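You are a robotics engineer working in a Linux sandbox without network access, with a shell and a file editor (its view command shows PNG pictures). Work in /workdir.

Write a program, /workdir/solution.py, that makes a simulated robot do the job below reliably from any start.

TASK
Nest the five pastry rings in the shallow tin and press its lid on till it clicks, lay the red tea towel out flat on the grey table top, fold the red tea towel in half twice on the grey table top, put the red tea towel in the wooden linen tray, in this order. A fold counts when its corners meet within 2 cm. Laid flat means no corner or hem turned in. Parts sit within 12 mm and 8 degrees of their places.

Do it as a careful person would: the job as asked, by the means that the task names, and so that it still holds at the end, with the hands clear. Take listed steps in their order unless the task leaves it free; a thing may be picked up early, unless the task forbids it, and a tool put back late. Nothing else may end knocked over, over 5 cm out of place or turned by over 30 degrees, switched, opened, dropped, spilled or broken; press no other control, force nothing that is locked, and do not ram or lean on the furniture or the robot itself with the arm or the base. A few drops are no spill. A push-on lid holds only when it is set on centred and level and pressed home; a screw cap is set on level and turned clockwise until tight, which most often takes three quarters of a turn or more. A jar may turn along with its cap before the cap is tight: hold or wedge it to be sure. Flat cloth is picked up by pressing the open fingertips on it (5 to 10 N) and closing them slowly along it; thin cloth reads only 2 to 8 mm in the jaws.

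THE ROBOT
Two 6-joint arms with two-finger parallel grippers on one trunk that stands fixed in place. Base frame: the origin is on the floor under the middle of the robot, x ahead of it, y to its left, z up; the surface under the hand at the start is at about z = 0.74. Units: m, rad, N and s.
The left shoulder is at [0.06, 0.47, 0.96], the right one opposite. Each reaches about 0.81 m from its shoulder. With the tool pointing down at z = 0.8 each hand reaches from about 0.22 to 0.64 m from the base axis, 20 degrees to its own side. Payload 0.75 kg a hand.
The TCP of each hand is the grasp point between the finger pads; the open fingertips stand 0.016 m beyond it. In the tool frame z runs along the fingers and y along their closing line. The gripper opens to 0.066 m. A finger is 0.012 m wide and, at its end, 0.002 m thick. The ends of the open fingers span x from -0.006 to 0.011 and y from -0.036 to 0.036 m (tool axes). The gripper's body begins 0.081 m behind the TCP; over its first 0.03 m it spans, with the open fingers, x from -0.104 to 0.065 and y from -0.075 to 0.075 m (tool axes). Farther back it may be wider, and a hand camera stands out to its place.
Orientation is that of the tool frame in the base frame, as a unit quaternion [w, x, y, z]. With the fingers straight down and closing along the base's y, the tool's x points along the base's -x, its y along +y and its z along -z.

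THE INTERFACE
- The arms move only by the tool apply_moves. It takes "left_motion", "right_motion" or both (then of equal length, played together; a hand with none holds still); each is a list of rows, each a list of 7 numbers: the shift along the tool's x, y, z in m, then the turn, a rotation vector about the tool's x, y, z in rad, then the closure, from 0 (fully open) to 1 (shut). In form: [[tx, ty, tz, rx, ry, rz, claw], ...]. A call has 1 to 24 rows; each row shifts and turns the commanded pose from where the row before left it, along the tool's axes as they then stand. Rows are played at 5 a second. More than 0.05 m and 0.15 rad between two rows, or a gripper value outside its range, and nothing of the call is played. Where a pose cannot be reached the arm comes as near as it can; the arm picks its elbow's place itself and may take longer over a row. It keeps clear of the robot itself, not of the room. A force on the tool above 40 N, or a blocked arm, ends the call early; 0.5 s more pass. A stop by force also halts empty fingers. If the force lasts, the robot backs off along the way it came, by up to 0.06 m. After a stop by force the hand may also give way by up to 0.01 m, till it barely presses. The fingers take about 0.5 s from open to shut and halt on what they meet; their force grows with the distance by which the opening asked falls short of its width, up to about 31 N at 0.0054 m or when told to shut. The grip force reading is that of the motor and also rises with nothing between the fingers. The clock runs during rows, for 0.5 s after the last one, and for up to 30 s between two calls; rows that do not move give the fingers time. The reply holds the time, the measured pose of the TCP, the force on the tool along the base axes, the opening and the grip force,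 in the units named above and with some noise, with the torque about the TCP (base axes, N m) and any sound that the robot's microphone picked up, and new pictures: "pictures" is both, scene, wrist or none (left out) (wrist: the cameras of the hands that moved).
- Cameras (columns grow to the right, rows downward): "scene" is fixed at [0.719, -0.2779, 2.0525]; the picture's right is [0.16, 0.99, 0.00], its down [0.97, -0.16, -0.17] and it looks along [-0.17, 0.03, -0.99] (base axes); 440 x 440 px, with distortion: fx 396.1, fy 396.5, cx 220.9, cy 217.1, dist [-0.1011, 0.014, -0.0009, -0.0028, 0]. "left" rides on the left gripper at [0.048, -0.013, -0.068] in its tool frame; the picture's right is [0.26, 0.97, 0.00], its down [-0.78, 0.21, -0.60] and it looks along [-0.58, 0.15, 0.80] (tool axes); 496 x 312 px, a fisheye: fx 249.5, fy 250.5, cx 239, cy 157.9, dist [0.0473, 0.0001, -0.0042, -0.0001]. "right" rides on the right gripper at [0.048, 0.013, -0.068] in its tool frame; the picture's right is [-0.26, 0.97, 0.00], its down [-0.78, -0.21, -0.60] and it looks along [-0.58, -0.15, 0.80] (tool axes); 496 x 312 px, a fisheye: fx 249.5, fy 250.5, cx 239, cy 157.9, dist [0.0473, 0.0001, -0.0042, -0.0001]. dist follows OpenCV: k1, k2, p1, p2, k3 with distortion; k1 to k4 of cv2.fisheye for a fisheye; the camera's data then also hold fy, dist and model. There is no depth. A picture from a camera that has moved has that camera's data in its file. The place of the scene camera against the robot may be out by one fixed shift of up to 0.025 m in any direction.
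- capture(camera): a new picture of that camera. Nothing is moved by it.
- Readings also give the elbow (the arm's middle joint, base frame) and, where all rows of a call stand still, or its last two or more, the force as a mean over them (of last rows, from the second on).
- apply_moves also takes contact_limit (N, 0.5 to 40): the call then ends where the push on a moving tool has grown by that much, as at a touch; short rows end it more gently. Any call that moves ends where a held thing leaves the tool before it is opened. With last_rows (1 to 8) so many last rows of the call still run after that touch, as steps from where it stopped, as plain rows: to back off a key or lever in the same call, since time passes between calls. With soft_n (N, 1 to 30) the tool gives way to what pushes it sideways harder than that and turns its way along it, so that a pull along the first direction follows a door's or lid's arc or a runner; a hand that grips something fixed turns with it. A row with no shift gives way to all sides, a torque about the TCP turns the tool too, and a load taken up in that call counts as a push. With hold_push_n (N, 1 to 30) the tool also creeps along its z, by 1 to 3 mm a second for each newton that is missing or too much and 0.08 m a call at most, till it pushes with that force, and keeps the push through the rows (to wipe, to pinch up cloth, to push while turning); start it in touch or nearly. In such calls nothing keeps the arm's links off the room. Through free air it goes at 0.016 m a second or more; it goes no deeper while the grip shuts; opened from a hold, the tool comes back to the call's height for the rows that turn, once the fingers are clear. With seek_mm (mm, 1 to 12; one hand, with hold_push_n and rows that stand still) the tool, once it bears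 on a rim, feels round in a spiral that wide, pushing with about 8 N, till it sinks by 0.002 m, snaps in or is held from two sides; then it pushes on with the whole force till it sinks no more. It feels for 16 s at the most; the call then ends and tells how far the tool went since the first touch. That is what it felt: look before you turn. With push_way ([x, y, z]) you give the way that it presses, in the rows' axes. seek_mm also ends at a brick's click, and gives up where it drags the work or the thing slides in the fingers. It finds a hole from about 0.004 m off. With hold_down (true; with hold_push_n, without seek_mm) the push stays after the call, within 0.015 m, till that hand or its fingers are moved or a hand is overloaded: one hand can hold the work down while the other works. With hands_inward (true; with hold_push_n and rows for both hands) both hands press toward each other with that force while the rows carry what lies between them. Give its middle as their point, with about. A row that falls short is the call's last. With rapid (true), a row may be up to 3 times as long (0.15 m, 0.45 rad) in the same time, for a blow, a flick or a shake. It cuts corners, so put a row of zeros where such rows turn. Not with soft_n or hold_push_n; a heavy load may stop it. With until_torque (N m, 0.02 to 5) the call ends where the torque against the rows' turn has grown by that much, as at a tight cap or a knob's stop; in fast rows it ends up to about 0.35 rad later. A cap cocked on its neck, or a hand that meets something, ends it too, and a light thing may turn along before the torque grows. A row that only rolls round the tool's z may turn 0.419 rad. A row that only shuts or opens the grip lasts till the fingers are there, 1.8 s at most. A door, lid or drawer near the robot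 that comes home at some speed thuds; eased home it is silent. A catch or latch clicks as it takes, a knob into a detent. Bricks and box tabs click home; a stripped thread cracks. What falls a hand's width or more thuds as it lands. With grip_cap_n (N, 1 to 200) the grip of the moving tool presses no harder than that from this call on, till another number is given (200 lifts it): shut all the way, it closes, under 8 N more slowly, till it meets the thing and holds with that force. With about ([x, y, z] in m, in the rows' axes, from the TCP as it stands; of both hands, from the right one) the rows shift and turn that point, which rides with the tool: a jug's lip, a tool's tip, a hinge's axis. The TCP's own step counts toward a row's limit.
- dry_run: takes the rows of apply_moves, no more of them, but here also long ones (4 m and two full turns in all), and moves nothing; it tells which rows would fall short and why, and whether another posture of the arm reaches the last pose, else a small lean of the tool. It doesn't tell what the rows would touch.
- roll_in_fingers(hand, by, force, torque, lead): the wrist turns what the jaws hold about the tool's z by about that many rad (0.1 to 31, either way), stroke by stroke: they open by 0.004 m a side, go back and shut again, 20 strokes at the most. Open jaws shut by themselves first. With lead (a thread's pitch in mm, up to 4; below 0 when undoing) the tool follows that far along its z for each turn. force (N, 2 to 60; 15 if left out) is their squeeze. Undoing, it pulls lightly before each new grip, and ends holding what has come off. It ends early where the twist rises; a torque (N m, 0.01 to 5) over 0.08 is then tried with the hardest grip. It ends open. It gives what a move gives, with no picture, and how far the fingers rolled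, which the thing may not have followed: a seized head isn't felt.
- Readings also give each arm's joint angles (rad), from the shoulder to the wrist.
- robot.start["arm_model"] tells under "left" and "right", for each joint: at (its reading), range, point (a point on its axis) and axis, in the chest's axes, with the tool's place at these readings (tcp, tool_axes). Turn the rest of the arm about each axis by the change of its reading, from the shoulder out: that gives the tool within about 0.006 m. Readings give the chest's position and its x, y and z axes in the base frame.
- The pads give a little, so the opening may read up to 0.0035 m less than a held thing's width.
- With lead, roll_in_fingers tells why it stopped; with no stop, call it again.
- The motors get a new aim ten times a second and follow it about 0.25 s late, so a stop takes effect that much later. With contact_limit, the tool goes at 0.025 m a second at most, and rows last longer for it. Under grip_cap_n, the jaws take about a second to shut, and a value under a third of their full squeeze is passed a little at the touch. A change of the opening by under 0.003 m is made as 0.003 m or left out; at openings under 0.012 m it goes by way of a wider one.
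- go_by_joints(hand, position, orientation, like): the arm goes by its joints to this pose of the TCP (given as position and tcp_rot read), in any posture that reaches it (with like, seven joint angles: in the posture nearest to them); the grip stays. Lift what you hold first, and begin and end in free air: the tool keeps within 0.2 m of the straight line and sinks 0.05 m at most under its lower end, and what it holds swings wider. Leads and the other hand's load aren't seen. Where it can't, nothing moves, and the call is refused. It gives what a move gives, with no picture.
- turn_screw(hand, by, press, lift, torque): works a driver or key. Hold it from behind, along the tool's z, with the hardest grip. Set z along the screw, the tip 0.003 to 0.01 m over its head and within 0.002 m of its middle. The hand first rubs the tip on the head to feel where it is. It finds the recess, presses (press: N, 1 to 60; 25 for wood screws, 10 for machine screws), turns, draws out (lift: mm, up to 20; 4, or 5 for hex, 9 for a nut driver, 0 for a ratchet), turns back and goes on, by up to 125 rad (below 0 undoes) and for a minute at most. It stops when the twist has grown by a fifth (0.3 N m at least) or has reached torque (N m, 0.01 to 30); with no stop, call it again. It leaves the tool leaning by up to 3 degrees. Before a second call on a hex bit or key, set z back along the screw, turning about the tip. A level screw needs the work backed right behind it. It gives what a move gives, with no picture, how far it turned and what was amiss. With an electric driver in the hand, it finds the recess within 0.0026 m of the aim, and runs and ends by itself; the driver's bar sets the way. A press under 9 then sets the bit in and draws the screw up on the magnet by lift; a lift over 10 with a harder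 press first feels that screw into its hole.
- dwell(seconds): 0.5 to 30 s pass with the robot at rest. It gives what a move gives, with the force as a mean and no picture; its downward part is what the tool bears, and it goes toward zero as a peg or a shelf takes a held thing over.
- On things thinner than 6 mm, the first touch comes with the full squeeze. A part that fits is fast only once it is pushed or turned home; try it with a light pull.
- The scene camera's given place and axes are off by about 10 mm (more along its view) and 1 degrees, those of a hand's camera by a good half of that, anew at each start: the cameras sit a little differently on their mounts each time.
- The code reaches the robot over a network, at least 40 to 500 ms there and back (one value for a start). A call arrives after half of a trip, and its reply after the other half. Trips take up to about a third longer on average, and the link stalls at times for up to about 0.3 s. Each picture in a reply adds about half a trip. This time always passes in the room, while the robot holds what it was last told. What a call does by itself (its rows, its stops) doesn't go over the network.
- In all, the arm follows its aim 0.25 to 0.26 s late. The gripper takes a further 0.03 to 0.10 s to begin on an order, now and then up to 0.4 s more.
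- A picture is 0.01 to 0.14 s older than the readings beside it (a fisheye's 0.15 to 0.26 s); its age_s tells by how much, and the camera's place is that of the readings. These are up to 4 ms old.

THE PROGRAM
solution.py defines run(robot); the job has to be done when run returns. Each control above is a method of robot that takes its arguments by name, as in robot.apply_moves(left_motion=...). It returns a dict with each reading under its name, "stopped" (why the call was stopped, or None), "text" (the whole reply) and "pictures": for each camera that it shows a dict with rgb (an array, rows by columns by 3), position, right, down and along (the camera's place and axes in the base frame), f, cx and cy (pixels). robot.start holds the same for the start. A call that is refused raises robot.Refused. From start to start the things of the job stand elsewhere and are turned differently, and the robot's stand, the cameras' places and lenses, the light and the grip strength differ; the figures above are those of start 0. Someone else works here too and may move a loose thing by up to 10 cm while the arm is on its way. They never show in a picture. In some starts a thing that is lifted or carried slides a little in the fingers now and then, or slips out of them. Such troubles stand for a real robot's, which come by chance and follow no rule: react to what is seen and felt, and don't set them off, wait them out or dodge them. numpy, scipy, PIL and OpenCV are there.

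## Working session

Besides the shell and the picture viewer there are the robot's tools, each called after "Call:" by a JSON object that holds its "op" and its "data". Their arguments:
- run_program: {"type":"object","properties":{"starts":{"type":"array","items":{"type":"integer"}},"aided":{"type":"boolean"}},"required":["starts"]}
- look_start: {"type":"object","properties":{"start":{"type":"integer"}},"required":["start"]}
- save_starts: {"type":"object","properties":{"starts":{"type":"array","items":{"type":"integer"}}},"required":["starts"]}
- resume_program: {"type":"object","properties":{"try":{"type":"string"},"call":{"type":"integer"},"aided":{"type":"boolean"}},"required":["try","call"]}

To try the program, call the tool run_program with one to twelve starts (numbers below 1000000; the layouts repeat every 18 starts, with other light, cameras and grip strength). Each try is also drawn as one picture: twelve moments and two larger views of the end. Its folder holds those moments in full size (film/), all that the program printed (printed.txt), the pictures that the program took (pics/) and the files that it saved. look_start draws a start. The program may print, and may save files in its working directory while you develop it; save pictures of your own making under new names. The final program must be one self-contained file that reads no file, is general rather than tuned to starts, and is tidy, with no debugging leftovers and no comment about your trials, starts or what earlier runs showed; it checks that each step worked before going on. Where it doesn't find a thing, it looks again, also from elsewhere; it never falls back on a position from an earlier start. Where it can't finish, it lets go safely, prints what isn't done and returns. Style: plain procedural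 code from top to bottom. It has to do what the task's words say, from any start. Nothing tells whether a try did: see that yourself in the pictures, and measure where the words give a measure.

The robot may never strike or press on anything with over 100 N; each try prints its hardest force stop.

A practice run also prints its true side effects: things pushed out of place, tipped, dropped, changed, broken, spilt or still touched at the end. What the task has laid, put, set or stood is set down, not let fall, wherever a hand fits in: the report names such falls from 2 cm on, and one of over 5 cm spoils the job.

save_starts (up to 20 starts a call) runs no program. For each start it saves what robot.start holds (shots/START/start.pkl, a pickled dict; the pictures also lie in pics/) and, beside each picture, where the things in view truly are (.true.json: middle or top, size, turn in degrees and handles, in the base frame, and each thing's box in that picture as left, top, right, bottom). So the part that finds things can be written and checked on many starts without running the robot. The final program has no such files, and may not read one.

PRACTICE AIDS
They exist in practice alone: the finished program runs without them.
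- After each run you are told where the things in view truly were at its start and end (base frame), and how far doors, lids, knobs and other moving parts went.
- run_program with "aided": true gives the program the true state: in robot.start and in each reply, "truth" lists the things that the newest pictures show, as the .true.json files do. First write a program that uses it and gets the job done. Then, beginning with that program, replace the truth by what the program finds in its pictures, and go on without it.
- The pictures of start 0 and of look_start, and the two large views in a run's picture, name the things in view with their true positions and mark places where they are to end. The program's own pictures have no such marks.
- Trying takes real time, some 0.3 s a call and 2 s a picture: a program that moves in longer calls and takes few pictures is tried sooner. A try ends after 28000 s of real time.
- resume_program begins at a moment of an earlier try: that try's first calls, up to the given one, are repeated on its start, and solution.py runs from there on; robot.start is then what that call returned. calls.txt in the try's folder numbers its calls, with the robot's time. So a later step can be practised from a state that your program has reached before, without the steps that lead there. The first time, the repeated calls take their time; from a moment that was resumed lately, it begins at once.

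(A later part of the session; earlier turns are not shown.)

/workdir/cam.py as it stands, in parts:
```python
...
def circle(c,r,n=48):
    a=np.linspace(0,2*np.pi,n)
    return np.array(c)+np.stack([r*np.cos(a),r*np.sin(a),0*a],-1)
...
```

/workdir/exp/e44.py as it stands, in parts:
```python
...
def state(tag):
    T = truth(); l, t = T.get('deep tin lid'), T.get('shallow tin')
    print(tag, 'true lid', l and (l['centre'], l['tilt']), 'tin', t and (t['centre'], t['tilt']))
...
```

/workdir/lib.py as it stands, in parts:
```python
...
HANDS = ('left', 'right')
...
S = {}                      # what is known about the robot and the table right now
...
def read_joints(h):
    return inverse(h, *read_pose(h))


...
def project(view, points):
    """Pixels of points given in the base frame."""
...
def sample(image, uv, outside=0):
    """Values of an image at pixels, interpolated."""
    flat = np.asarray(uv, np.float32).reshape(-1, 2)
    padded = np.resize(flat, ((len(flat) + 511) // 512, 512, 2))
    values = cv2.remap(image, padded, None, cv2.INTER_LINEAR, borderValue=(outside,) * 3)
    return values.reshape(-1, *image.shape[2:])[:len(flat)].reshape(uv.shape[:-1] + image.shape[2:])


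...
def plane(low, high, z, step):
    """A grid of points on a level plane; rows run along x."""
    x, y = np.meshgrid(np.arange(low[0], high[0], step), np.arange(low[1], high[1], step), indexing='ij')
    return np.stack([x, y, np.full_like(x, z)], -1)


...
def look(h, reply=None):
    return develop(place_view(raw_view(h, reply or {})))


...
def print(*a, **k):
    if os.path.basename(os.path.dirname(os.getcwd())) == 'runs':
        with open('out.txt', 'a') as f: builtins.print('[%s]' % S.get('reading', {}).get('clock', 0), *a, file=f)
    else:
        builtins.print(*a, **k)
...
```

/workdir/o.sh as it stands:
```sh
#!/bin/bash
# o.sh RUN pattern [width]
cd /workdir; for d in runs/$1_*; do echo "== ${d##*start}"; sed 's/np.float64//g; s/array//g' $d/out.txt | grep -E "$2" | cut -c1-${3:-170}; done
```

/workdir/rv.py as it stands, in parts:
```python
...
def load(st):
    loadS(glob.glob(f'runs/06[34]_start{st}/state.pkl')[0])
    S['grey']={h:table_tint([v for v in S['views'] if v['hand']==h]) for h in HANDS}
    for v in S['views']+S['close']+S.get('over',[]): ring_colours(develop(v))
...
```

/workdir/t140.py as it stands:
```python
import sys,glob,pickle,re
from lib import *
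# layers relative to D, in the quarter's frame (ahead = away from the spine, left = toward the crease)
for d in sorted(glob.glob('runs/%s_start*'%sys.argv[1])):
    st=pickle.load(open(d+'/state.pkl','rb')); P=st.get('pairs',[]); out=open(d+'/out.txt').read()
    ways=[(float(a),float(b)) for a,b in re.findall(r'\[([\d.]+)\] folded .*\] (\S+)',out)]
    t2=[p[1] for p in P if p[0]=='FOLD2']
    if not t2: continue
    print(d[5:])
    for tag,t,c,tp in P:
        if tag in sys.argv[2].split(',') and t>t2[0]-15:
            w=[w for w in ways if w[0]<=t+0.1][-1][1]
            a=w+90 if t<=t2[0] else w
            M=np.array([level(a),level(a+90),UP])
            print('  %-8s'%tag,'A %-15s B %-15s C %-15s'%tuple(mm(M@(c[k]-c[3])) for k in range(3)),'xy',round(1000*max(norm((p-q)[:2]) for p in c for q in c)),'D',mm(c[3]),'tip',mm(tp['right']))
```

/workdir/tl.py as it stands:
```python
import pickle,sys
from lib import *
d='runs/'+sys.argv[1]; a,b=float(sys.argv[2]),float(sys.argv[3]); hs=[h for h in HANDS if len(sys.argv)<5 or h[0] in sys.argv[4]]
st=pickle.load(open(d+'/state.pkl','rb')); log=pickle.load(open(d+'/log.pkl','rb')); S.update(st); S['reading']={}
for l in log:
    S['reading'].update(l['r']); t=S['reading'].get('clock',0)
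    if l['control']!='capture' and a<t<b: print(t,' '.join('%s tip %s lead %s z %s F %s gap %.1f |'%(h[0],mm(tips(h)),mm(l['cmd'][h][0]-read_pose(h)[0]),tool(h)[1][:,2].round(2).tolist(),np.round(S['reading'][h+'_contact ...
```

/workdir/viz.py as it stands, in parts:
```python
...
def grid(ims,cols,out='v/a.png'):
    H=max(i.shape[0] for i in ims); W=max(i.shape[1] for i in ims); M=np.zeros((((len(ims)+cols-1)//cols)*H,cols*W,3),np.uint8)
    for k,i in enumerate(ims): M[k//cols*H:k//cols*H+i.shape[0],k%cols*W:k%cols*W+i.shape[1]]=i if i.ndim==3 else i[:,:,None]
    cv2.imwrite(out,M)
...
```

```bash
cd /workdir; python3 t140.py 125 'FOLD2,spun,gripped,laid,TRAY' | cut -c1-66 | grep -A5 -E 'start(38|41|45|46|47|48)'; ./o.sh 125 'flat' 330 | grep -A10 -E '== (36|39|51|52)' | sed -E 's/flat\? \[\[.*\]\] sides/sides/; s/corners flatten.*//; s/flatten A-D.*//' | grep -E '==|sides|near' | cut -c1-190 | head -0; for n in 36 39 51 52; do echo == $n; grep -E 'flat near|flat\?' runs/125_start$n/out.txt | sed -E 's/flat\? \[\[.*\]\] sides/sides/; s/0\.//g' | cut -c1-140; done
```

```text
125_start38
  FOLD2    A [7, 2, 1]       B [9, -5, 10]     C [9, 12, 6]      x
  spun     A [7, 3, 1]       B [10, -4, 10]    C [8, 14, 7]      x
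  gripped  A [7, 3, 1]       B [9, -4, 9]      C [1, 12, 6]      x
  laid     A [-3, 8, 2]      B [-6, -2, 8]     C [-19, 13, 6]    x
  TRAY     A [-4, 8, 2]      B [-7, -2, 8]     C [-20, 14, 6]    x
--
125_start41
  FOLD2    A [3, 6, 6]       B [1, 3, 13]      C [4, 13, 10]     x
  spun     A [3, 6, 6]       B [3, 2, 12]      C [1, 6, 12]      x
  gripped  A [4, 5, 6]       B [3, 3, 12]      C [1, 6, 11]      x
  laid     A [-1, 4, 6]      B [1, 5, 14]      C [-12, 4, 9]     x
  TRAY     A [-1, 4, 6]      B [1, 4, 14]      C [-12, 4, 9]     x
--
125_start45
  FOLD2    A [6, 5, 4]       B [10, -3, 9]     C [6, 15, 10]     x
  spun     A [6, 4, 5]       B [10, -3, 9]     C [5, 11, 11]     x
  gripped  A [8, 4, 4]       B [11, -3, 8]     C [6, 9, 12]      x
  laid     A [6, 4, 4]       B [8, -1, 7]      C [-9, 8, 10]     x
  TRAY     A [6, 4, 4]       B [8, -1, 7]      C [-9, 8, 10]     x
125_start46
  FOLD2    A [10, 12, 0]     B [-1, 3, 9]      C [3, 15, 6]      x
  spun     A [10, 12, 0]     B [-2, 3, 9]      C [1, 13, 6]      x
  gripped  A [10, 11, 0]     B [-1, 2, 8]      C [1, 11, 7]      x
  laid     A [-4, 13, 2]     B [-15, -8, 7]    C [-19, 0, 5]     x
  TRAY     A [-4, 13, 2]     B [-15, -8, 7]    C [-19, 0, 5]     x
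125_start47
  FOLD2    A [4, 2, 2]       B [0, -8, 2]      C [4, 15, 6]      x
  spun     A [4, 2, 1]       B [2, -8, 2]      C [5, 11, 6]      x
  gripped  A [6, 2, 2]       B [3, -7, 3]      C [1, 10, 6]      x
  laid     A [-3, 2, 4]      B [-11, -11, 2]   C [-14, 0, 5]     x
  TRAY     A [-4, 3, 4]      B [-12, -11, 2]   C [-16, -1, 6]    x
125_start48
  FOLD2    A [6, 5, 3]       B [12, -1, 7]     C [7, 28, 8]      x
  spun     A [5, 5, 2]       B [12, 0, 6]      C [4, 19, 9]      x
  gripped  A [7, 5, 2]       B [13, -1, 6]     C [6, 17, 10]     x
  laid     A [8, 5, 1]       B [14, -1, 5]     C [-4, 9, 10]     x
  TRAY     A [8, 5, 1]       B [14, -1, 4]     C [-4, 8, 10]     x
== 36
[139.4] flat near 215 towel [[218, -045, 743], [214, -348, 741], [691, -387, 745], [691, -037, 744]] open 99 top 756
[139.4] sides [356 481 351 49 ] filled [1. 1. 1. 1.] area 1.00 scores [78 81 92 96]
[245.9] flat near 215 towel [[198, -057, 741], [248, -376, 741], [691, -417, 743], [707, -066, 741]] open 98 top 776
[245.9] sides [346 459 356 513] filled [1. 1. 1. 1.] area 99 scores [93 73 89 96]
[334.3] flat near 215 towel [[194, -061, 741], [252, -379, 741], [694, -412, 743], [703, -062, 741]] open 97 top 778
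[334.3] sides [334 466 355 511] filled [1. 1. 1. 1.] area 98 scores [9  68 92 94]
[429.8] flat near 215 towel [[207, -043, 741], [226, -345, 742], [649, -464, 743], [703, -117, 741]] open 95 top 766
[429.8] sides [355 427 355 509] filled [1.   76 1.   1.  ] area 95 scores [91 66 7  94]
[515.1] flat near 215 towel [[205, -023, 741], [184, -32, 742], [559, -47, 776], [679, -171, 741]] open 91 top 778
[515.1] sides [354 394 344 507] filled [1. 1. 1. 1.] area 91 scores [67 71 8  95]
== 39
[163.3] flat near 215 towel [[216, 008, 741], [217, -338, 741], [717, -347, 744], [691, 0, 741]] open 97 top 761
[163.3] sides [347 501 35  48 ] filled [1. 1. 1. 1.] area 98 scores [91 92 94 93]
[262.4] flat near 215 towel [[223, 009, 741], [208, -337, 741], [711, -371, 744], [732, -022, 741]] open 1.0 top 753
[262.4] sides [345 509 35  514] filled [1. 1. 1. 1.] area 1.01 scores [91 89 94 92]
== 51
[138.7] flat near 243 towel [[247, 039, 741], [263, -292, 741], [752, -32, 742], [76, 031, 741]] open 1.0 top 755
[138.7] sides [36  466 349 516] filled [1. 1. 1. 1.] area 1.01 scores [88 74 92 94]
[218] flat near 243 towel [[232, 011, 741], [281, -302, 741], [727, -359, 743], [688, -022, 741]] open 94 top 77
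[218] sides [314 49  339 462] filled [1. 1. 1. 1.] area 95 scores [93 72 91 93]
[288.9] flat near 243 towel [[228, 013, 741], [28, -305, 744], [734, -331, 742], [736, 021, 741]] open 97 top 772
[288.9] sides [313 488 353 513] filled [1. 1. 1. 1.] area 98 scores [91 84 94 93]
[374.9] flat near 243 towel [[223, -001, 741], [271, -327, 741], [75, -313, 742], [731, 039, 741]] open 99 top 757
[374.9] sides [326 491 352 516] filled [1.   73 1.   1.  ] area 1.00 scores [92 76 94 91]
== 52
[154.7] flat near 233 towel [[222, 028, 741], [239, -32, 741], [726, -323, 745], [733, 026, 741]] open 99 top 758
[154.7] sides [334 425 353 517] filled [1. 1. 1. 1.] area 94 scores [9  74 86 93]
[244.4] flat near 233 towel [[226, 035, 741], [228, -315, 742], [72, -333, 744], [735, 016, 741]] open 1.0 top 755
[244.4] sides [334 418 355 515] filled [1. 1. 1. 1.] area 93 scores [88 73 86 93]
[334.4] flat near 233 towel [[226, 028, 741], [231, -317, 741], [733, -317, 743], [736, 033, 741]] open 1.0 top 754
[334.4] sides [323 424 353 516] filled [1. 1. 1. 1.] area 94 scores [88 75 84 94]
[428.3] flat near 233 towel [[228, 029, 741], [225, -31, 741], [722, -34, 743], [738, 008, 741]] open 1.0 top 757
[428.3] sides [329 459 346 517] filled [1. 1. 1. 1.] area 96 scores [88 74 85 93]
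[517.6] flat near 233 towel [[235, 034, 741], [223, -309, 741], [716, -349, 743], [741, -001, 741]] open 1.0 top 755
[517.6] sides [319 447 35  513] filled [1. 1. 1. 1.] area 95 scores [84 68 85 94]
```

```bash
cd /workdir; cat t102.py; python3 t102.py 125_start36 125_start39 125_start51 125_start52
```

```text
import sys,glob,pickle
from viz import *
ims=[]
for r in sys.argv[1:]:
  for d in sorted(glob.glob('runs/%s*'%r)):
    st=pickle.load(open(d+'/state.pkl','rb'))
    big=[c for c in st['charts'] if c.shape[0]>300]
    seen=set()
    for c in big:
        key=c[20:].sum()//200000
        t=tuple(c[:16,:28].ravel()[::7])
        if t in seen: ims[-1]=c; continue
        seen.add(t); ims.append(c)
grid(ims,6)
```

View /workdir/v/a.png

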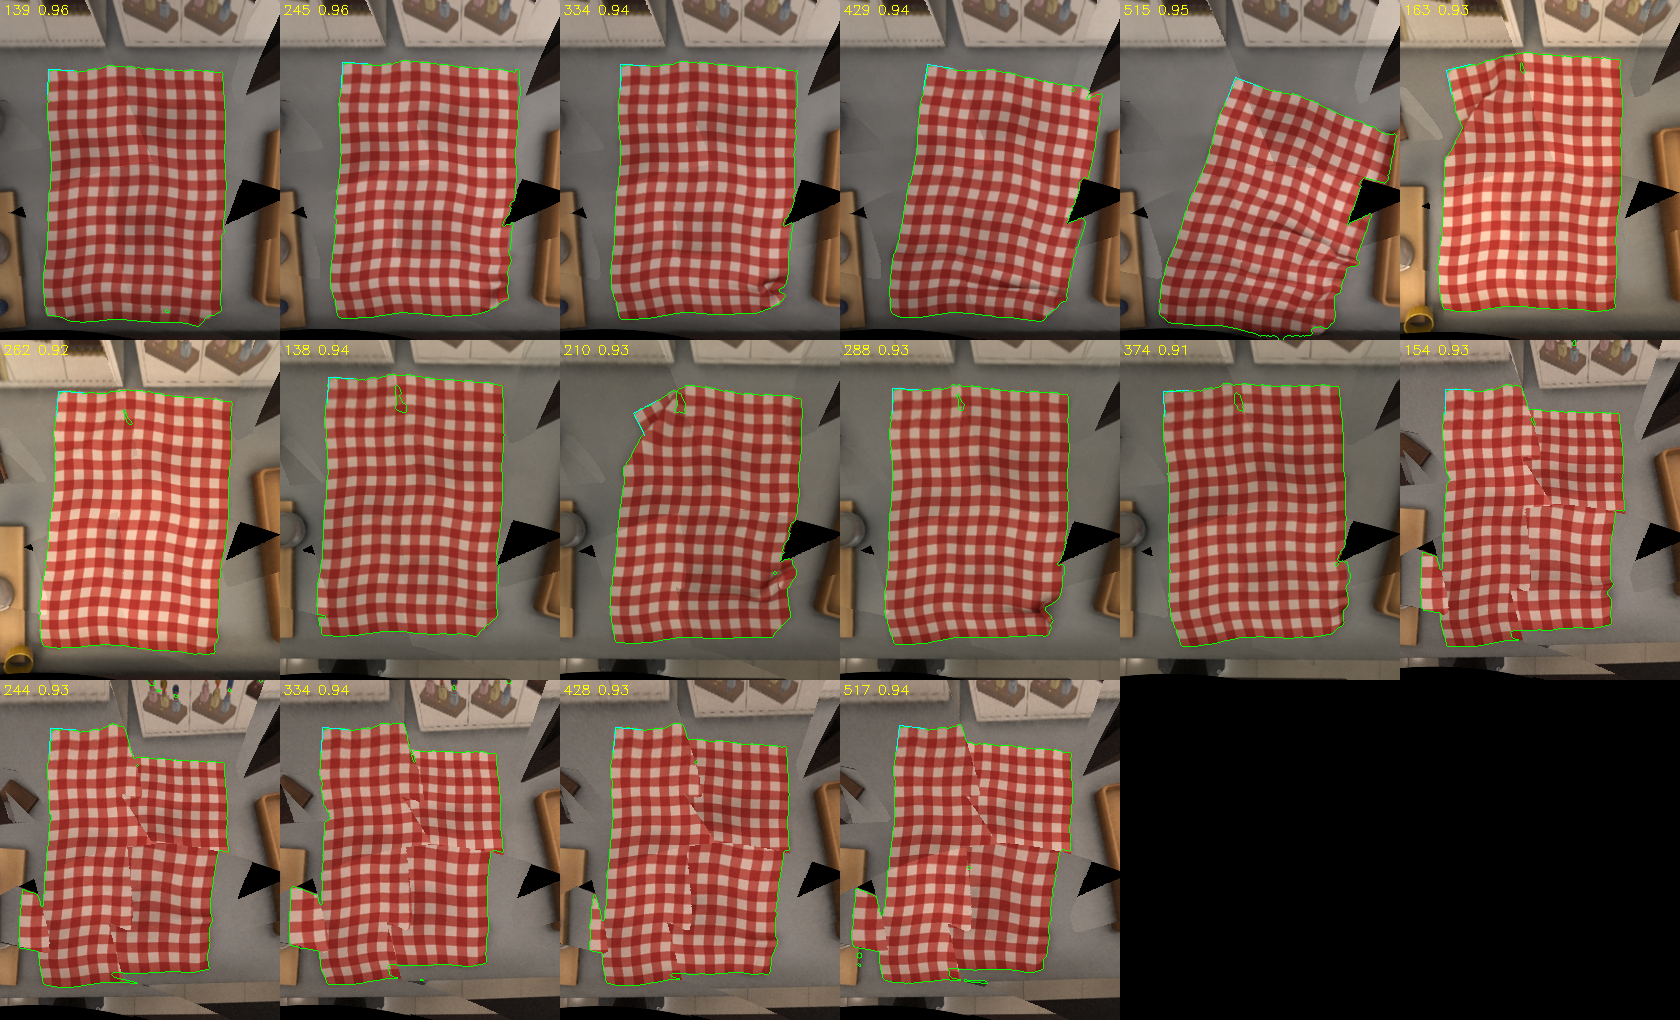

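```bash
cd /workdir; ls -l --time-style=+%H:%M cal/5*.pkl cal/49.pkl cal/36.pkl src/40_calib.py | awk '{print $6,$7}' | tr '\n' ' '; cat src/40_calib.py; python3 - <<'E'
import pickle,numpy as np
np.set_printoptions(precision=3,suppress=True,linewidth=200)
for n in (50,51,52,53):
    c=pickle.load(open('/workdir/cal/%d.pkl'%n,'rb')); print(n,c['errors']['right'])
E
```

```text
06:24 cal/36.pkl 06:38 cal/49.pkl 06:39 cal/50.pkl 06:38 cal/51.pkl 06:38 cal/52.pkl 06:38 cal/53.pkl 06:38 cal/58.pkl 01:41 src/40_calib.py 

# ---------------------------------------------------------------- finding the arms' errors

SURVEY = {   # x, y, z, yaw, tilt, roll: varied views of the table in front of each arm
    'left': [(0.30, 0.36, 1.08, -15, 20, -30), (0.25, 0.26, 1.06, -60, 30, 10), (0.28, 0.14, 0.97, -65, 30, 30),
             (0.33, 0.13, 0.96, -60, 20, -15), (0.40, 0.12, 0.98, -80, -25, 10), (0.49, 0.12, 1.06, -35, 15, -5),
             (0.45, 0.13, 1.06, 40, -30, -25), (0.30, 0.13, 0.99, 35, -10, -30), (0.28, 0.14, 0.94, -5, 25, 30),
             (0.30, 0.20, 1.02, 0, -20, 0), (0.42, 0.24, 0.99, -10, -25, 0)],
    'right': [(0.26, -0.48, 1.10, 10, 10, 30), (0.27, -0.38, 1.10, 85, 0, -30), (0.47, -0.39, 1.03, 55, 30, -30),
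              (0.52, -0.24, 1.06, 55, -5, -20), (0.49, -0.22, 0.95, 85, -35, -30), (0.39, -0.18, 1.01, 65, 5, 25),
              (0.26, -0.22, 0.93, 50, 15, -30), (0.32, -0.20, 1.01, -45, -15, 30), (0.28, -0.37, 0.94, 25, 25, 25),
              (0.34, -0.42, 1.08, 0, -20, 0), (0.38, -0.20, 1.04, 0, -20, 0)]}
ERROR_SPREAD = np.r_[[0.03] * 6, [0.006] * 3, [0.01] * 3, [0.002] * 3, [0.003] * 3, [0.004] * 6]


def feature_tracks(views):
    """Features seen in three or more pictures: picture, point, bearing and size of each sighting."""
    sift = cv2.SIFT_create(contrastThreshold=0.02)
    found = []
    for view in views:
        grey = cv2.normalize(view['rgb'][:, :, 1], None, 0, 230, cv2.NORM_MINMAX)
        free = cv2.erode(1 - S['fingers'][view['hand']], np.ones((11, 11), np.uint8))
        points, codes = sift.detectAndCompute(grey, free)
        if codes is None:
            points, codes = [], np.zeros((0, 128), np.float32)
        uv = np.array([p.pt for p in points]).reshape(-1, 2) - 0.25
        found.append((bearings(view, uv), np.array([p.size for p in points]),
                      np.sqrt(codes / codes.sum(1, keepdims=True))))
    first = np.cumsum([0] + [len(f[0]) for f in found])
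    links = [np.zeros((0, 2), int)]
    for i, (rays_a, _, codes_a) in enumerate(found):
        for j, (rays_b, _, codes_b) in enumerate(found[:i]):
            if min(len(rays_a), len(rays_b)) < 12:
                continue
            distance = np.sqrt(np.maximum(2 - 2 * codes_a @ codes_b.T, 0))
            a, b = np.arange(len(rays_a)), distance.argmin(1)
            best = np.partition(distance, 1, axis=1)
            across = unit(np.cross(rays_a @ views[i]['axes'].T, views[j]['place'] - views[i]['place']))
            good = ((best[:, 0] < 0.78 * best[:, 1]) & (distance.argmin(0)[b] == a)
                    & (np.abs((across * (rays_b[b] @ views[j]['axes'].T)).sum(1)) < 0.22))
            a, b = a[good], b[good]
            if len(a) < 12:
                continue
            _, fits = cv2.findEssentialMat(rays_a[a, :2] / rays_a[a, 2:], rays_b[b, :2] / rays_b[b, 2:],
                                           np.eye(3), cv2.RANSAC, 0.999, 0.005)
            if fits is not None and fits.sum() >= 12:
                links.append(np.c_[first[i] + a, first[j] + b][fits.ravel() > 0])
    links = np.concatenate(links)
    graph = sparse.coo_matrix((np.ones(len(links)), tuple(links.T)), shape=(first[-1], first[-1]))
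    count, point = connected_components(graph, directed=False)
    picture = np.repeat(np.arange(len(views)), np.diff(first))
    pair = point * len(views) + picture
    keep = np.bincount(pair)[pair] == 1
    keep &= np.bincount(point[keep], minlength=count)[point] >= 3
    return (picture[keep], np.unique(point[keep], return_inverse=True)[1],
            np.concatenate([f[0] for f in found])[keep], np.concatenate([f[1] for f in found])[keep])


def summed(index, values, count):
    total = np.zeros((count,) + values.shape[1:])
    np.add.at(total, index, values)
    return total


def adjust(views, picture, point, ray, size):
    """Bundle adjustment of both arms' errors, a little play in each picture, and the features' places."""
    n, m = len(views), point.max() + 1
    spread = np.r_[ERROR_SPREAD, ERROR_SPREAD, np.tile([0.0006] * 3 + [0.002] * 3, n)]
    x = np.zeros(len(spread))
    slope = np.c_[np.zeros((6 * n, 48)), np.eye(6 * n)]
    X = None
    for scale in (30, 20, 20, 10, 10, 5, 5, 3, 2, 1.5, 1, 1, 0.7, 0.7):
        places, axes = np.zeros((n, 3)), np.zeros((n, 3, 3))
        for i, view in enumerate(views):
            first = 24 * HANDS.index(view['hand'])
            errors, give = x[first:first + 24], x[48 + 6 * i:54 + 6 * i]
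            p, R = true_camera(view['hand'], view['q'], errors)
            places[i], axes[i] = p + give[:3], rot(give[3:]) @ R
            for k in range(24 if scale in (30, 5) else 0):
                p1, R1 = true_camera(view['hand'], view['q'], errors + 1e-4 * np.eye(24)[k])
                slope[6 * i:6 * i + 6, first + k] = np.r_[p1 - p, rotvec(R1 @ R.T)] / 1e-4
        seen = np.einsum('nij,nj->ni', axes[picture], ray)
        if X is None:
            M = np.eye(3) - seen[:, :, None] * seen[:, None]
            X = np.linalg.solve(summed(point, M, m) + 1e-9 * np.eye(3),
                                summed(point, M @ places[picture][:, :, None], m))[:, :, 0]
        reach = X[point] - places[picture]
        u = unit(reach)
        miss = u - seen
        pixels = norm(miss) * views[0]['f']
        weight = (views[0]['f'] / (0.3 + 0.03 * size + 0.3 * scale)) ** 2 / (1 + (pixels / scale) ** 2)
        weight = (weight * (pixels < 4 * scale))[:, None, None]
        by_point = (np.eye(3) - u[:, :, None] * u[:, None]) / norm(reach)[:, None, None]
        by_camera = np.concatenate([-by_point, np.cross(np.eye(3), seen[:, None])], 2)
        point_t, camera_t = weight * by_point, weight * by_camera.transpose(0, 2, 1)
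        point_inverse = np.linalg.inv(summed(point, point_t @ by_point, m) + 10 * np.eye(3))
        point_pull = summed(point, point_t @ miss[:, :, None], m).ravel()
        coupling = np.zeros((n, 6, m, 3))
        coupling[picture, :, point] = camera_t @ by_point
        reduced = np.einsum('amj,mjk->amk', coupling.reshape(6 * n, m, 3), point_inverse).reshape(6 * n, -1)
        coupling = coupling.reshape(6 * n, -1)
        H = block_diag(*summed(picture, camera_t @ by_camera, n)) - reduced @ coupling.T
        g = summed(picture, camera_t @ miss[:, :, None], n).ravel() - reduced @ point_pull
        step = -np.linalg.solve(slope.T @ H @ slope + np.diag(spread ** -2.0), slope.T @ g + x / spread ** 2)
        x += step
        X -= (point_inverse @ (point_pull + coupling.T @ (slope @ step)).reshape(m, 3, 1))[:, :, 0]
    return x, X, pixels


def calibrate(views):
    """Work out from the survey's pictures where the tools and cameras truly are. True if they agree."""
    S['mount'], S['fingers'] = {}, {}
    for h in HANDS:
        own = [v for v in views if v['hand'] == h]
        S['mount'][h] = (np.mean([v['read'][1].T @ (v['position'] - v['read'][0]) for v in own], 0),
                         Rotation.from_matrix([v['read'][1].T @ camera_axes(v) for v in own]).mean().as_matrix())
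        brightest = np.percentile([v['rgb'].max(2) for v in own], 85, axis=0)
        S['fingers'][h] = (brightest < 0.4 * np.percentile(brightest, 85)).astype(np.uint8)
    picture, point, ray, size = feature_tracks([place_view(v) for v in views])
    if len(picture) < 300:
        return False
    x, _, pixels = adjust(views, picture, point, ray, size)
    S['errors'] = {'left': x[:24], 'right': x[24:48]}
    for view in views:
        place_view(view)
    well_tied = np.bincount(picture[pixels < 1.5], minlength=len(views)) > 20
    return all(sum(ok for ok, v in zip(well_tied, views) if v['hand'] == h) >= 6 for h in HANDS)


def survey():
    """Look at the table from many poses with both hands, and calibrate on these pictures."""
    views = []
    for lift in (0.0, 0.03):
        for k in range(len(SURVEY['left'])):
            poses = {h: [(np.array(SURVEY[h][k][:3]) + lift * UP, hand_axes(*SURVEY[h][k][3:]))] for h in HANDS}
            reply = travel(poses, claws={h: 0.0 for h in HANDS}, rest=2, pictures='wrist')
            views += [raw_view(h, reply) for h in HANDS]
        if calibrate(views):
            return views
    raise Trouble('the hand cameras could not be calibrated')
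50 [ 0.018  0.003 -0.001 -0.01  -0.049 -0.018 -0.     0.002  0.002 -0.002 -0.004 -0.002 -0.     0.001 -0.    -0.001 -0.004  0.    -0.     0.001  0.001  0.001  0.001  0.   ]
51 [-0.008 -0.001  0.003 -0.007  0.01  -0.053  0.004 -0.002 -0.008 -0.001 -0.001 -0.005 -0.    -0.     0.001  0.001  0.    -0.     0.     0.001  0.001  0.001  0.001 -0.   ]
52 [ 0.006  0.005 -0.004  0.016 -0.047  0.036 -0.002  0.002  0.005 -0.007 -0.009  0.004  0.    -0.     0.001  0.001 -0.002  0.     0.     0.001  0.001  0.002  0.001  0.   ]
53 [-0.031  0.005  0.004  0.072  0.021 -0.037  0.001 -0.    -0.    -0.005 -0.008 -0.004  0.    -0.     0.002  0.003 -0.002 -0.     0.001  0.001  0.     0.001  0.001  0.001]
```

```bash
cd /workdir; cat > t144.py <<'E'
import pickle,sys
from lib import *
d='runs/'+sys.argv[1]
st=pickle.load(open(d+'/state.pkl','rb')); log=pickle.load(open(d+'/log.pkl','rb')); S.update(st); S['reading']={}
last=None
for l in log:
    S['reading'].update(l['r']); t=S['reading'].get('clock',0)
    for h in HANDS:
        j=np.array(S['reading'].get(h+'_joint angles',np.zeros(7))); 
        if h+'_position' not in S['reading']: continue
        q=read_joints(h); off=np.abs(np.delete(j,2)-q).max()>0.03 or abs(j[2])>0.02
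        if off and (last is None or t-last>float(sys.argv[2])): print(t,h,j.round(2),q.round(2)); last=t
E
python3 t144.py 125_start52 12 | head -12; sed -n 1,60p src/30_camera.py | grep -n -A14 'def raw_view'
```

```text
57:def raw_view(h, reply):
58-    if h not in reply.get('pictures', {}):
59-        reply = call('capture', camera=h)
60-    return dict(reply['pictures'][h], hand=h, read=read_pose(h), gap=gap(h))
```

```bash
cd /workdir; python3 tl.py 125_start52 140 155 r | cut -c1-150;  python3 tl.py 125_start51 124 139 r | cut -c1-150; grep -E 'corners|flatten A' runs/125_start52/out.txt | head -4 | cut -c1-200; sed -n 61,113p src/30_camera.py
```

```text
142.6 r tip [266, -295, 803] lead [1, -1, 4] z [0.03, 0.02, -1.0] F [0, -1, -4] gap 35.9 |  
146.3 r tip [309, -39, 943] lead [-4, 1, 0] z [-0.41, -0.07, -0.91] F [-11, -14, -3] gap 66.0 |  
149.3 r tip [505, -84, 900] lead [2, -3, 14] z [0.15, 0.08, -0.99] F [8, 7, -1] gap 66.0 |  
151.9 r tip [562, -231, 915] lead [-1, -5, 12] z [-0.1, -0.02, -0.99] F [11, 5, -2] gap 66.0 |  
154.7 r tip [347, -201, 939] lead [0, 3, 10] z [-0.43, -0.01, -0.9] F [1, 1, -4] gap 66.0 |  
127.2 r tip [272, -303, 807] lead [1, 0, 2] z [0.01, 0.01, -1.0] F [-1, 0, -5] gap 35.4 |  
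130.8 r tip [306, -47, 943] lead [-3, 4, 0] z [-0.41, -0.09, -0.91] F [-10, -13, -3] gap 65.5 |  
133.6 r tip [503, -87, 905] lead [2, -5, 10] z [0.15, 0.08, -0.98] F [10, 11, 0] gap 65.5 |  
136.1 r tip [558, -239, 925] lead [1, -2, 1] z [-0.1, -0.02, -1.0] F [-14, -5, -2] gap 65.5 |  
138.7 r tip [351, -202, 945] lead [-5, 1, 5] z [-0.41, 0.01, -0.91] F [8, 6, 0] gap 65.5 |  
[77.7] corners flatten {'left': ([0.2409, 0.0283, 0.743], -56, 0.96), 'right': ([0.2466, -0.2931, 0.743], 55, 0.96)}
[77.7] flatten A-D [-323, 79, 0] B-C [-342, -88, -12] C [582, -210, 753] D [561, -54, 741] top 0.796 open 0.45 spread 417
[158.8] corners flatten {'left': ([0.2245, 0.0314, 0.743], -38, 0.94), 'right': ([0.2445, -0.3151, 0.743], 50, 0.96)}
[158.8] flatten A-D [-511, 2, 0] B-C [-487, 3, -4] C [726, -323, 745] D [733, 26, 741] top 0.758 open 0.99 spread 614


def tint(rgb):
    """Red and blue of each pixel against its green, as logarithms."""
    rgb = cv2.GaussianBlur(rgb.astype(np.float32), (0, 0), 0.7) + 6
    return np.log(rgb[..., [0, 2]] / rgb[..., 1:2])


def table_tint(views):
    """The tint of the grey table top: the commonest one near neutral."""
    tints = np.concatenate([tint(v['rgb'])[::4, ::4][v['rgb'][::4, ::4, 1] > 60] for v in views])
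    middle = np.array([0.05, -0.05])
    for radius in (0.2, 0.15, 0.1, 0.07, 0.05, 0.05, 0.04, 0.04):
        middle = np.median(tints[norm(tints - middle) < radius], axis=0)
    return middle.astype(np.float32)


def disc(radius):
    return cv2.getStructuringElement(cv2.MORPH_ELLIPSE, (2 * radius + 1,) * 2)


def plane(low, high, z, step):
    """A grid of points on a level plane; rows run along x."""
    x, y = np.meshgrid(np.arange(low[0], high[0], step), np.arange(low[1], high[1], step), indexing='ij')
    return np.stack([x, y, np.full_like(x, z)], -1)


def finger_points(width, side, sections=FINGER):
    """Points on one finger, in the tool's axes, with the jaws this wide open."""
    return np.array([[x, side * (width / 2 + y), z] for z, back, front, thick in sections
                     for x in np.linspace(back, front, 3) for y in np.linspace(0, thick, 3)])


def cover(view, points, free):
    """Mark the pixels behind a convex body as not free."""
    cv2.fillConvexPoly(free, cv2.convexHull(np.round(project(view, points)).astype(np.int32)), 0)


def develop(view):
    """Add to a placed picture its tints, its shades and the pixels that the fingers leave free."""
    free = np.ones(view['rgb'].shape[:2], np.float32)
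    for side in (-1, 1):
        cover(view, view['tool'][0] + finger_points(view['gap'], side) @ view['tool'][1].T, free)
    rows, columns = np.indices(free.shape)
    free[np.hypot(columns - view['cx'], rows - view['cy']) > 1.1 * view['f']] = 0
    view['free'] = cv2.erode(free, disc(2), borderValue=0)
    view['tint'] = tint(view['rgb']) - S['grey'][view['hand']]
    view['shade'] = np.log(cv2.GaussianBlur(view['rgb'].astype(np.float32), (0, 0), 0.8) + 25)
    return view


def look(h, reply=None):
    return develop(place_view(raw_view(h, reply or {})))
```

```bash
cd /workdir; cat > t145.py <<'E'
import pickle,sys
from lib import *
from viz import *
d='runs/125_start52'
st=pickle.load(open(d+'/state.pkl','rb')); log=pickle.load(open(d+'/log.pkl','rb')); S.update(st); S['reading']={}
ims=[]
for l in log:
    S['reading'].update(l['r']); t=S['reading'].get('clock',0)
    if 143<t<155 and 'right' in (l['r'].get('pictures') or {}):
        v=look('right',l['r']); print(t,l['control'],{k:v[k] for k in v if 'age' in k},v['place'].round(3),np.round(v['position'],3),S['reading']['right_joint angles'])
        G=plane((0.16,-0.45),(0.84,0.12),0.743,0.002); im=np.ascontiguousarray(sample(v['rgb'],project(v,G))[::-1,::-1,::-1])
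        for q in ((0.222,0.028),(0.239,-0.32),(0.726,-0.323),(0.733,0.026)):
            cv2.circle(im,(int((0.12-q[1])/0.002),int((0.84-q[0])/0.002)),3,(255,255,0),-1)
        ims.append(im)
grid(ims,4)
E
python3 t145.py
```

```text
146.3 apply_moves {'age_s': 0.191} [ 0.3   -0.025  1.032] [ 0.302 -0.036  1.039] [0.915, 0.836, 0.0, 0.667, 0.291, 1.995, 0.792]
149.3 apply_moves {'age_s': 0.186} [ 0.449 -0.097  0.97 ] [ 0.446 -0.11   0.974] [0.724, 0.803, 0.0, 0.813, -0.059, 1.41, 0.183]
151.9 apply_moves {'age_s': 0.194} [ 0.525 -0.221  0.998] [ 0.52  -0.232  1.005] [0.428, 1.03, 0.0, 0.319, 0.014, 1.941, 0.243]
154.7 apply_moves {'age_s': 0.179} [ 0.342 -0.185  1.028] [ 0.34  -0.195  1.035] [0.611, 0.428, 0.0, 1.401, 0.232, 1.735, 0.571]
```

View /workdir/v/a.png

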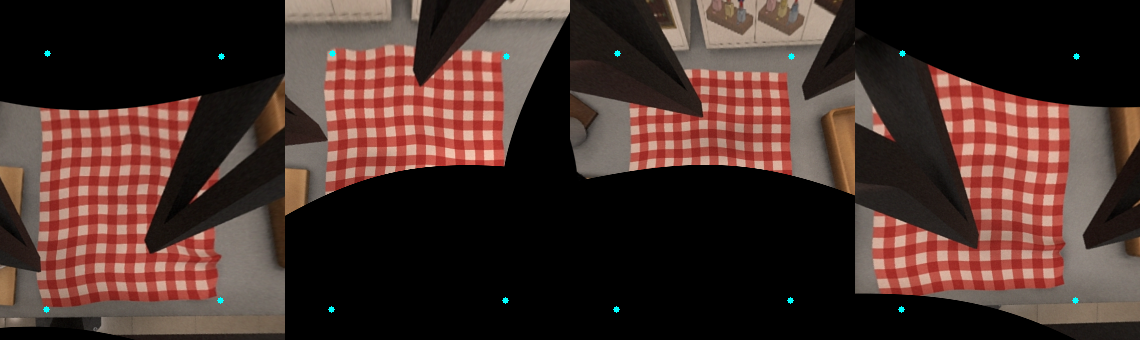

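```bash
cd /workdir; cat > t146.py <<'E'
import pickle,sys
from lib import *
from viz import *
d='runs/125_start52'
st=pickle.load(open(d+'/state.pkl','rb')); log=pickle.load(open(d+'/log.pkl','rb')); S.update(st); S['reading']={}
ims=[]
for l in log:
    S['reading'].update(l['r']); t=S['reading'].get('clock',0)
    if 143<t<155 and 'right' in (l['r'].get('pictures') or {}):
        v=look('right',l['r']); im=np.ascontiguousarray(v['rgb'][:,:,::-1])
        for T in l['r'].get('truth',[]):
            if 'box' in T and T['name'] in ('red tea towel','wooden linen tray','wooden coaster'):
                b=[int(x) for x in T['box']]; cv2.rectangle(im,tuple(b[:2]),tuple(b[2:]),(0,255,0),1)
            if T['name']=='red tea towel':
                for q in T['own_corners']: cv2.circle(im,tuple(int(x) for x in project(v,np.array(q))),3,(255,255,0),-1)
        ims.append(im); print({k:v[k] for k in ('f','cx','cy','dist')})
grid(ims,4)
E
python3 t146.py; sed -n 1,56p src/30_camera.py | grep -A9 'def place_view'
```

```text
{'f': 249.5, 'cx': 239.0, 'cy': 157.9, 'dist': array([ 0.0473,  0.0001, -0.0042, -0.0001])}
{'f': 249.5, 'cx': 239.0, 'cy': 157.9, 'dist': array([ 0.0473,  0.0001, -0.0042, -0.0001])}
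{'f': 249.5, 'cx': 239.0, 'cy': 157.9, 'dist': array([ 0.0473,  0.0001, -0.0042, -0.0001])}
{'f': 249.5, 'cx': 239.0, 'cy': 157.9, 'dist': array([ 0.0473,  0.0001, -0.0042, -0.0001])}
def place_view(view):
    """Put a picture where its camera truly was."""
    h = view['hand']
    place, axes = S['mount'][h]
    R = camera_axes(view) @ axes.T
    view['q'] = inverse(h, view['position'] - R @ place, R)
    view['place'], view['axes'] = true_camera(h, view['q'], S['errors'][h])
    view['tool'] = true_tool(h, view['q'], S['errors'][h])
    return view
```

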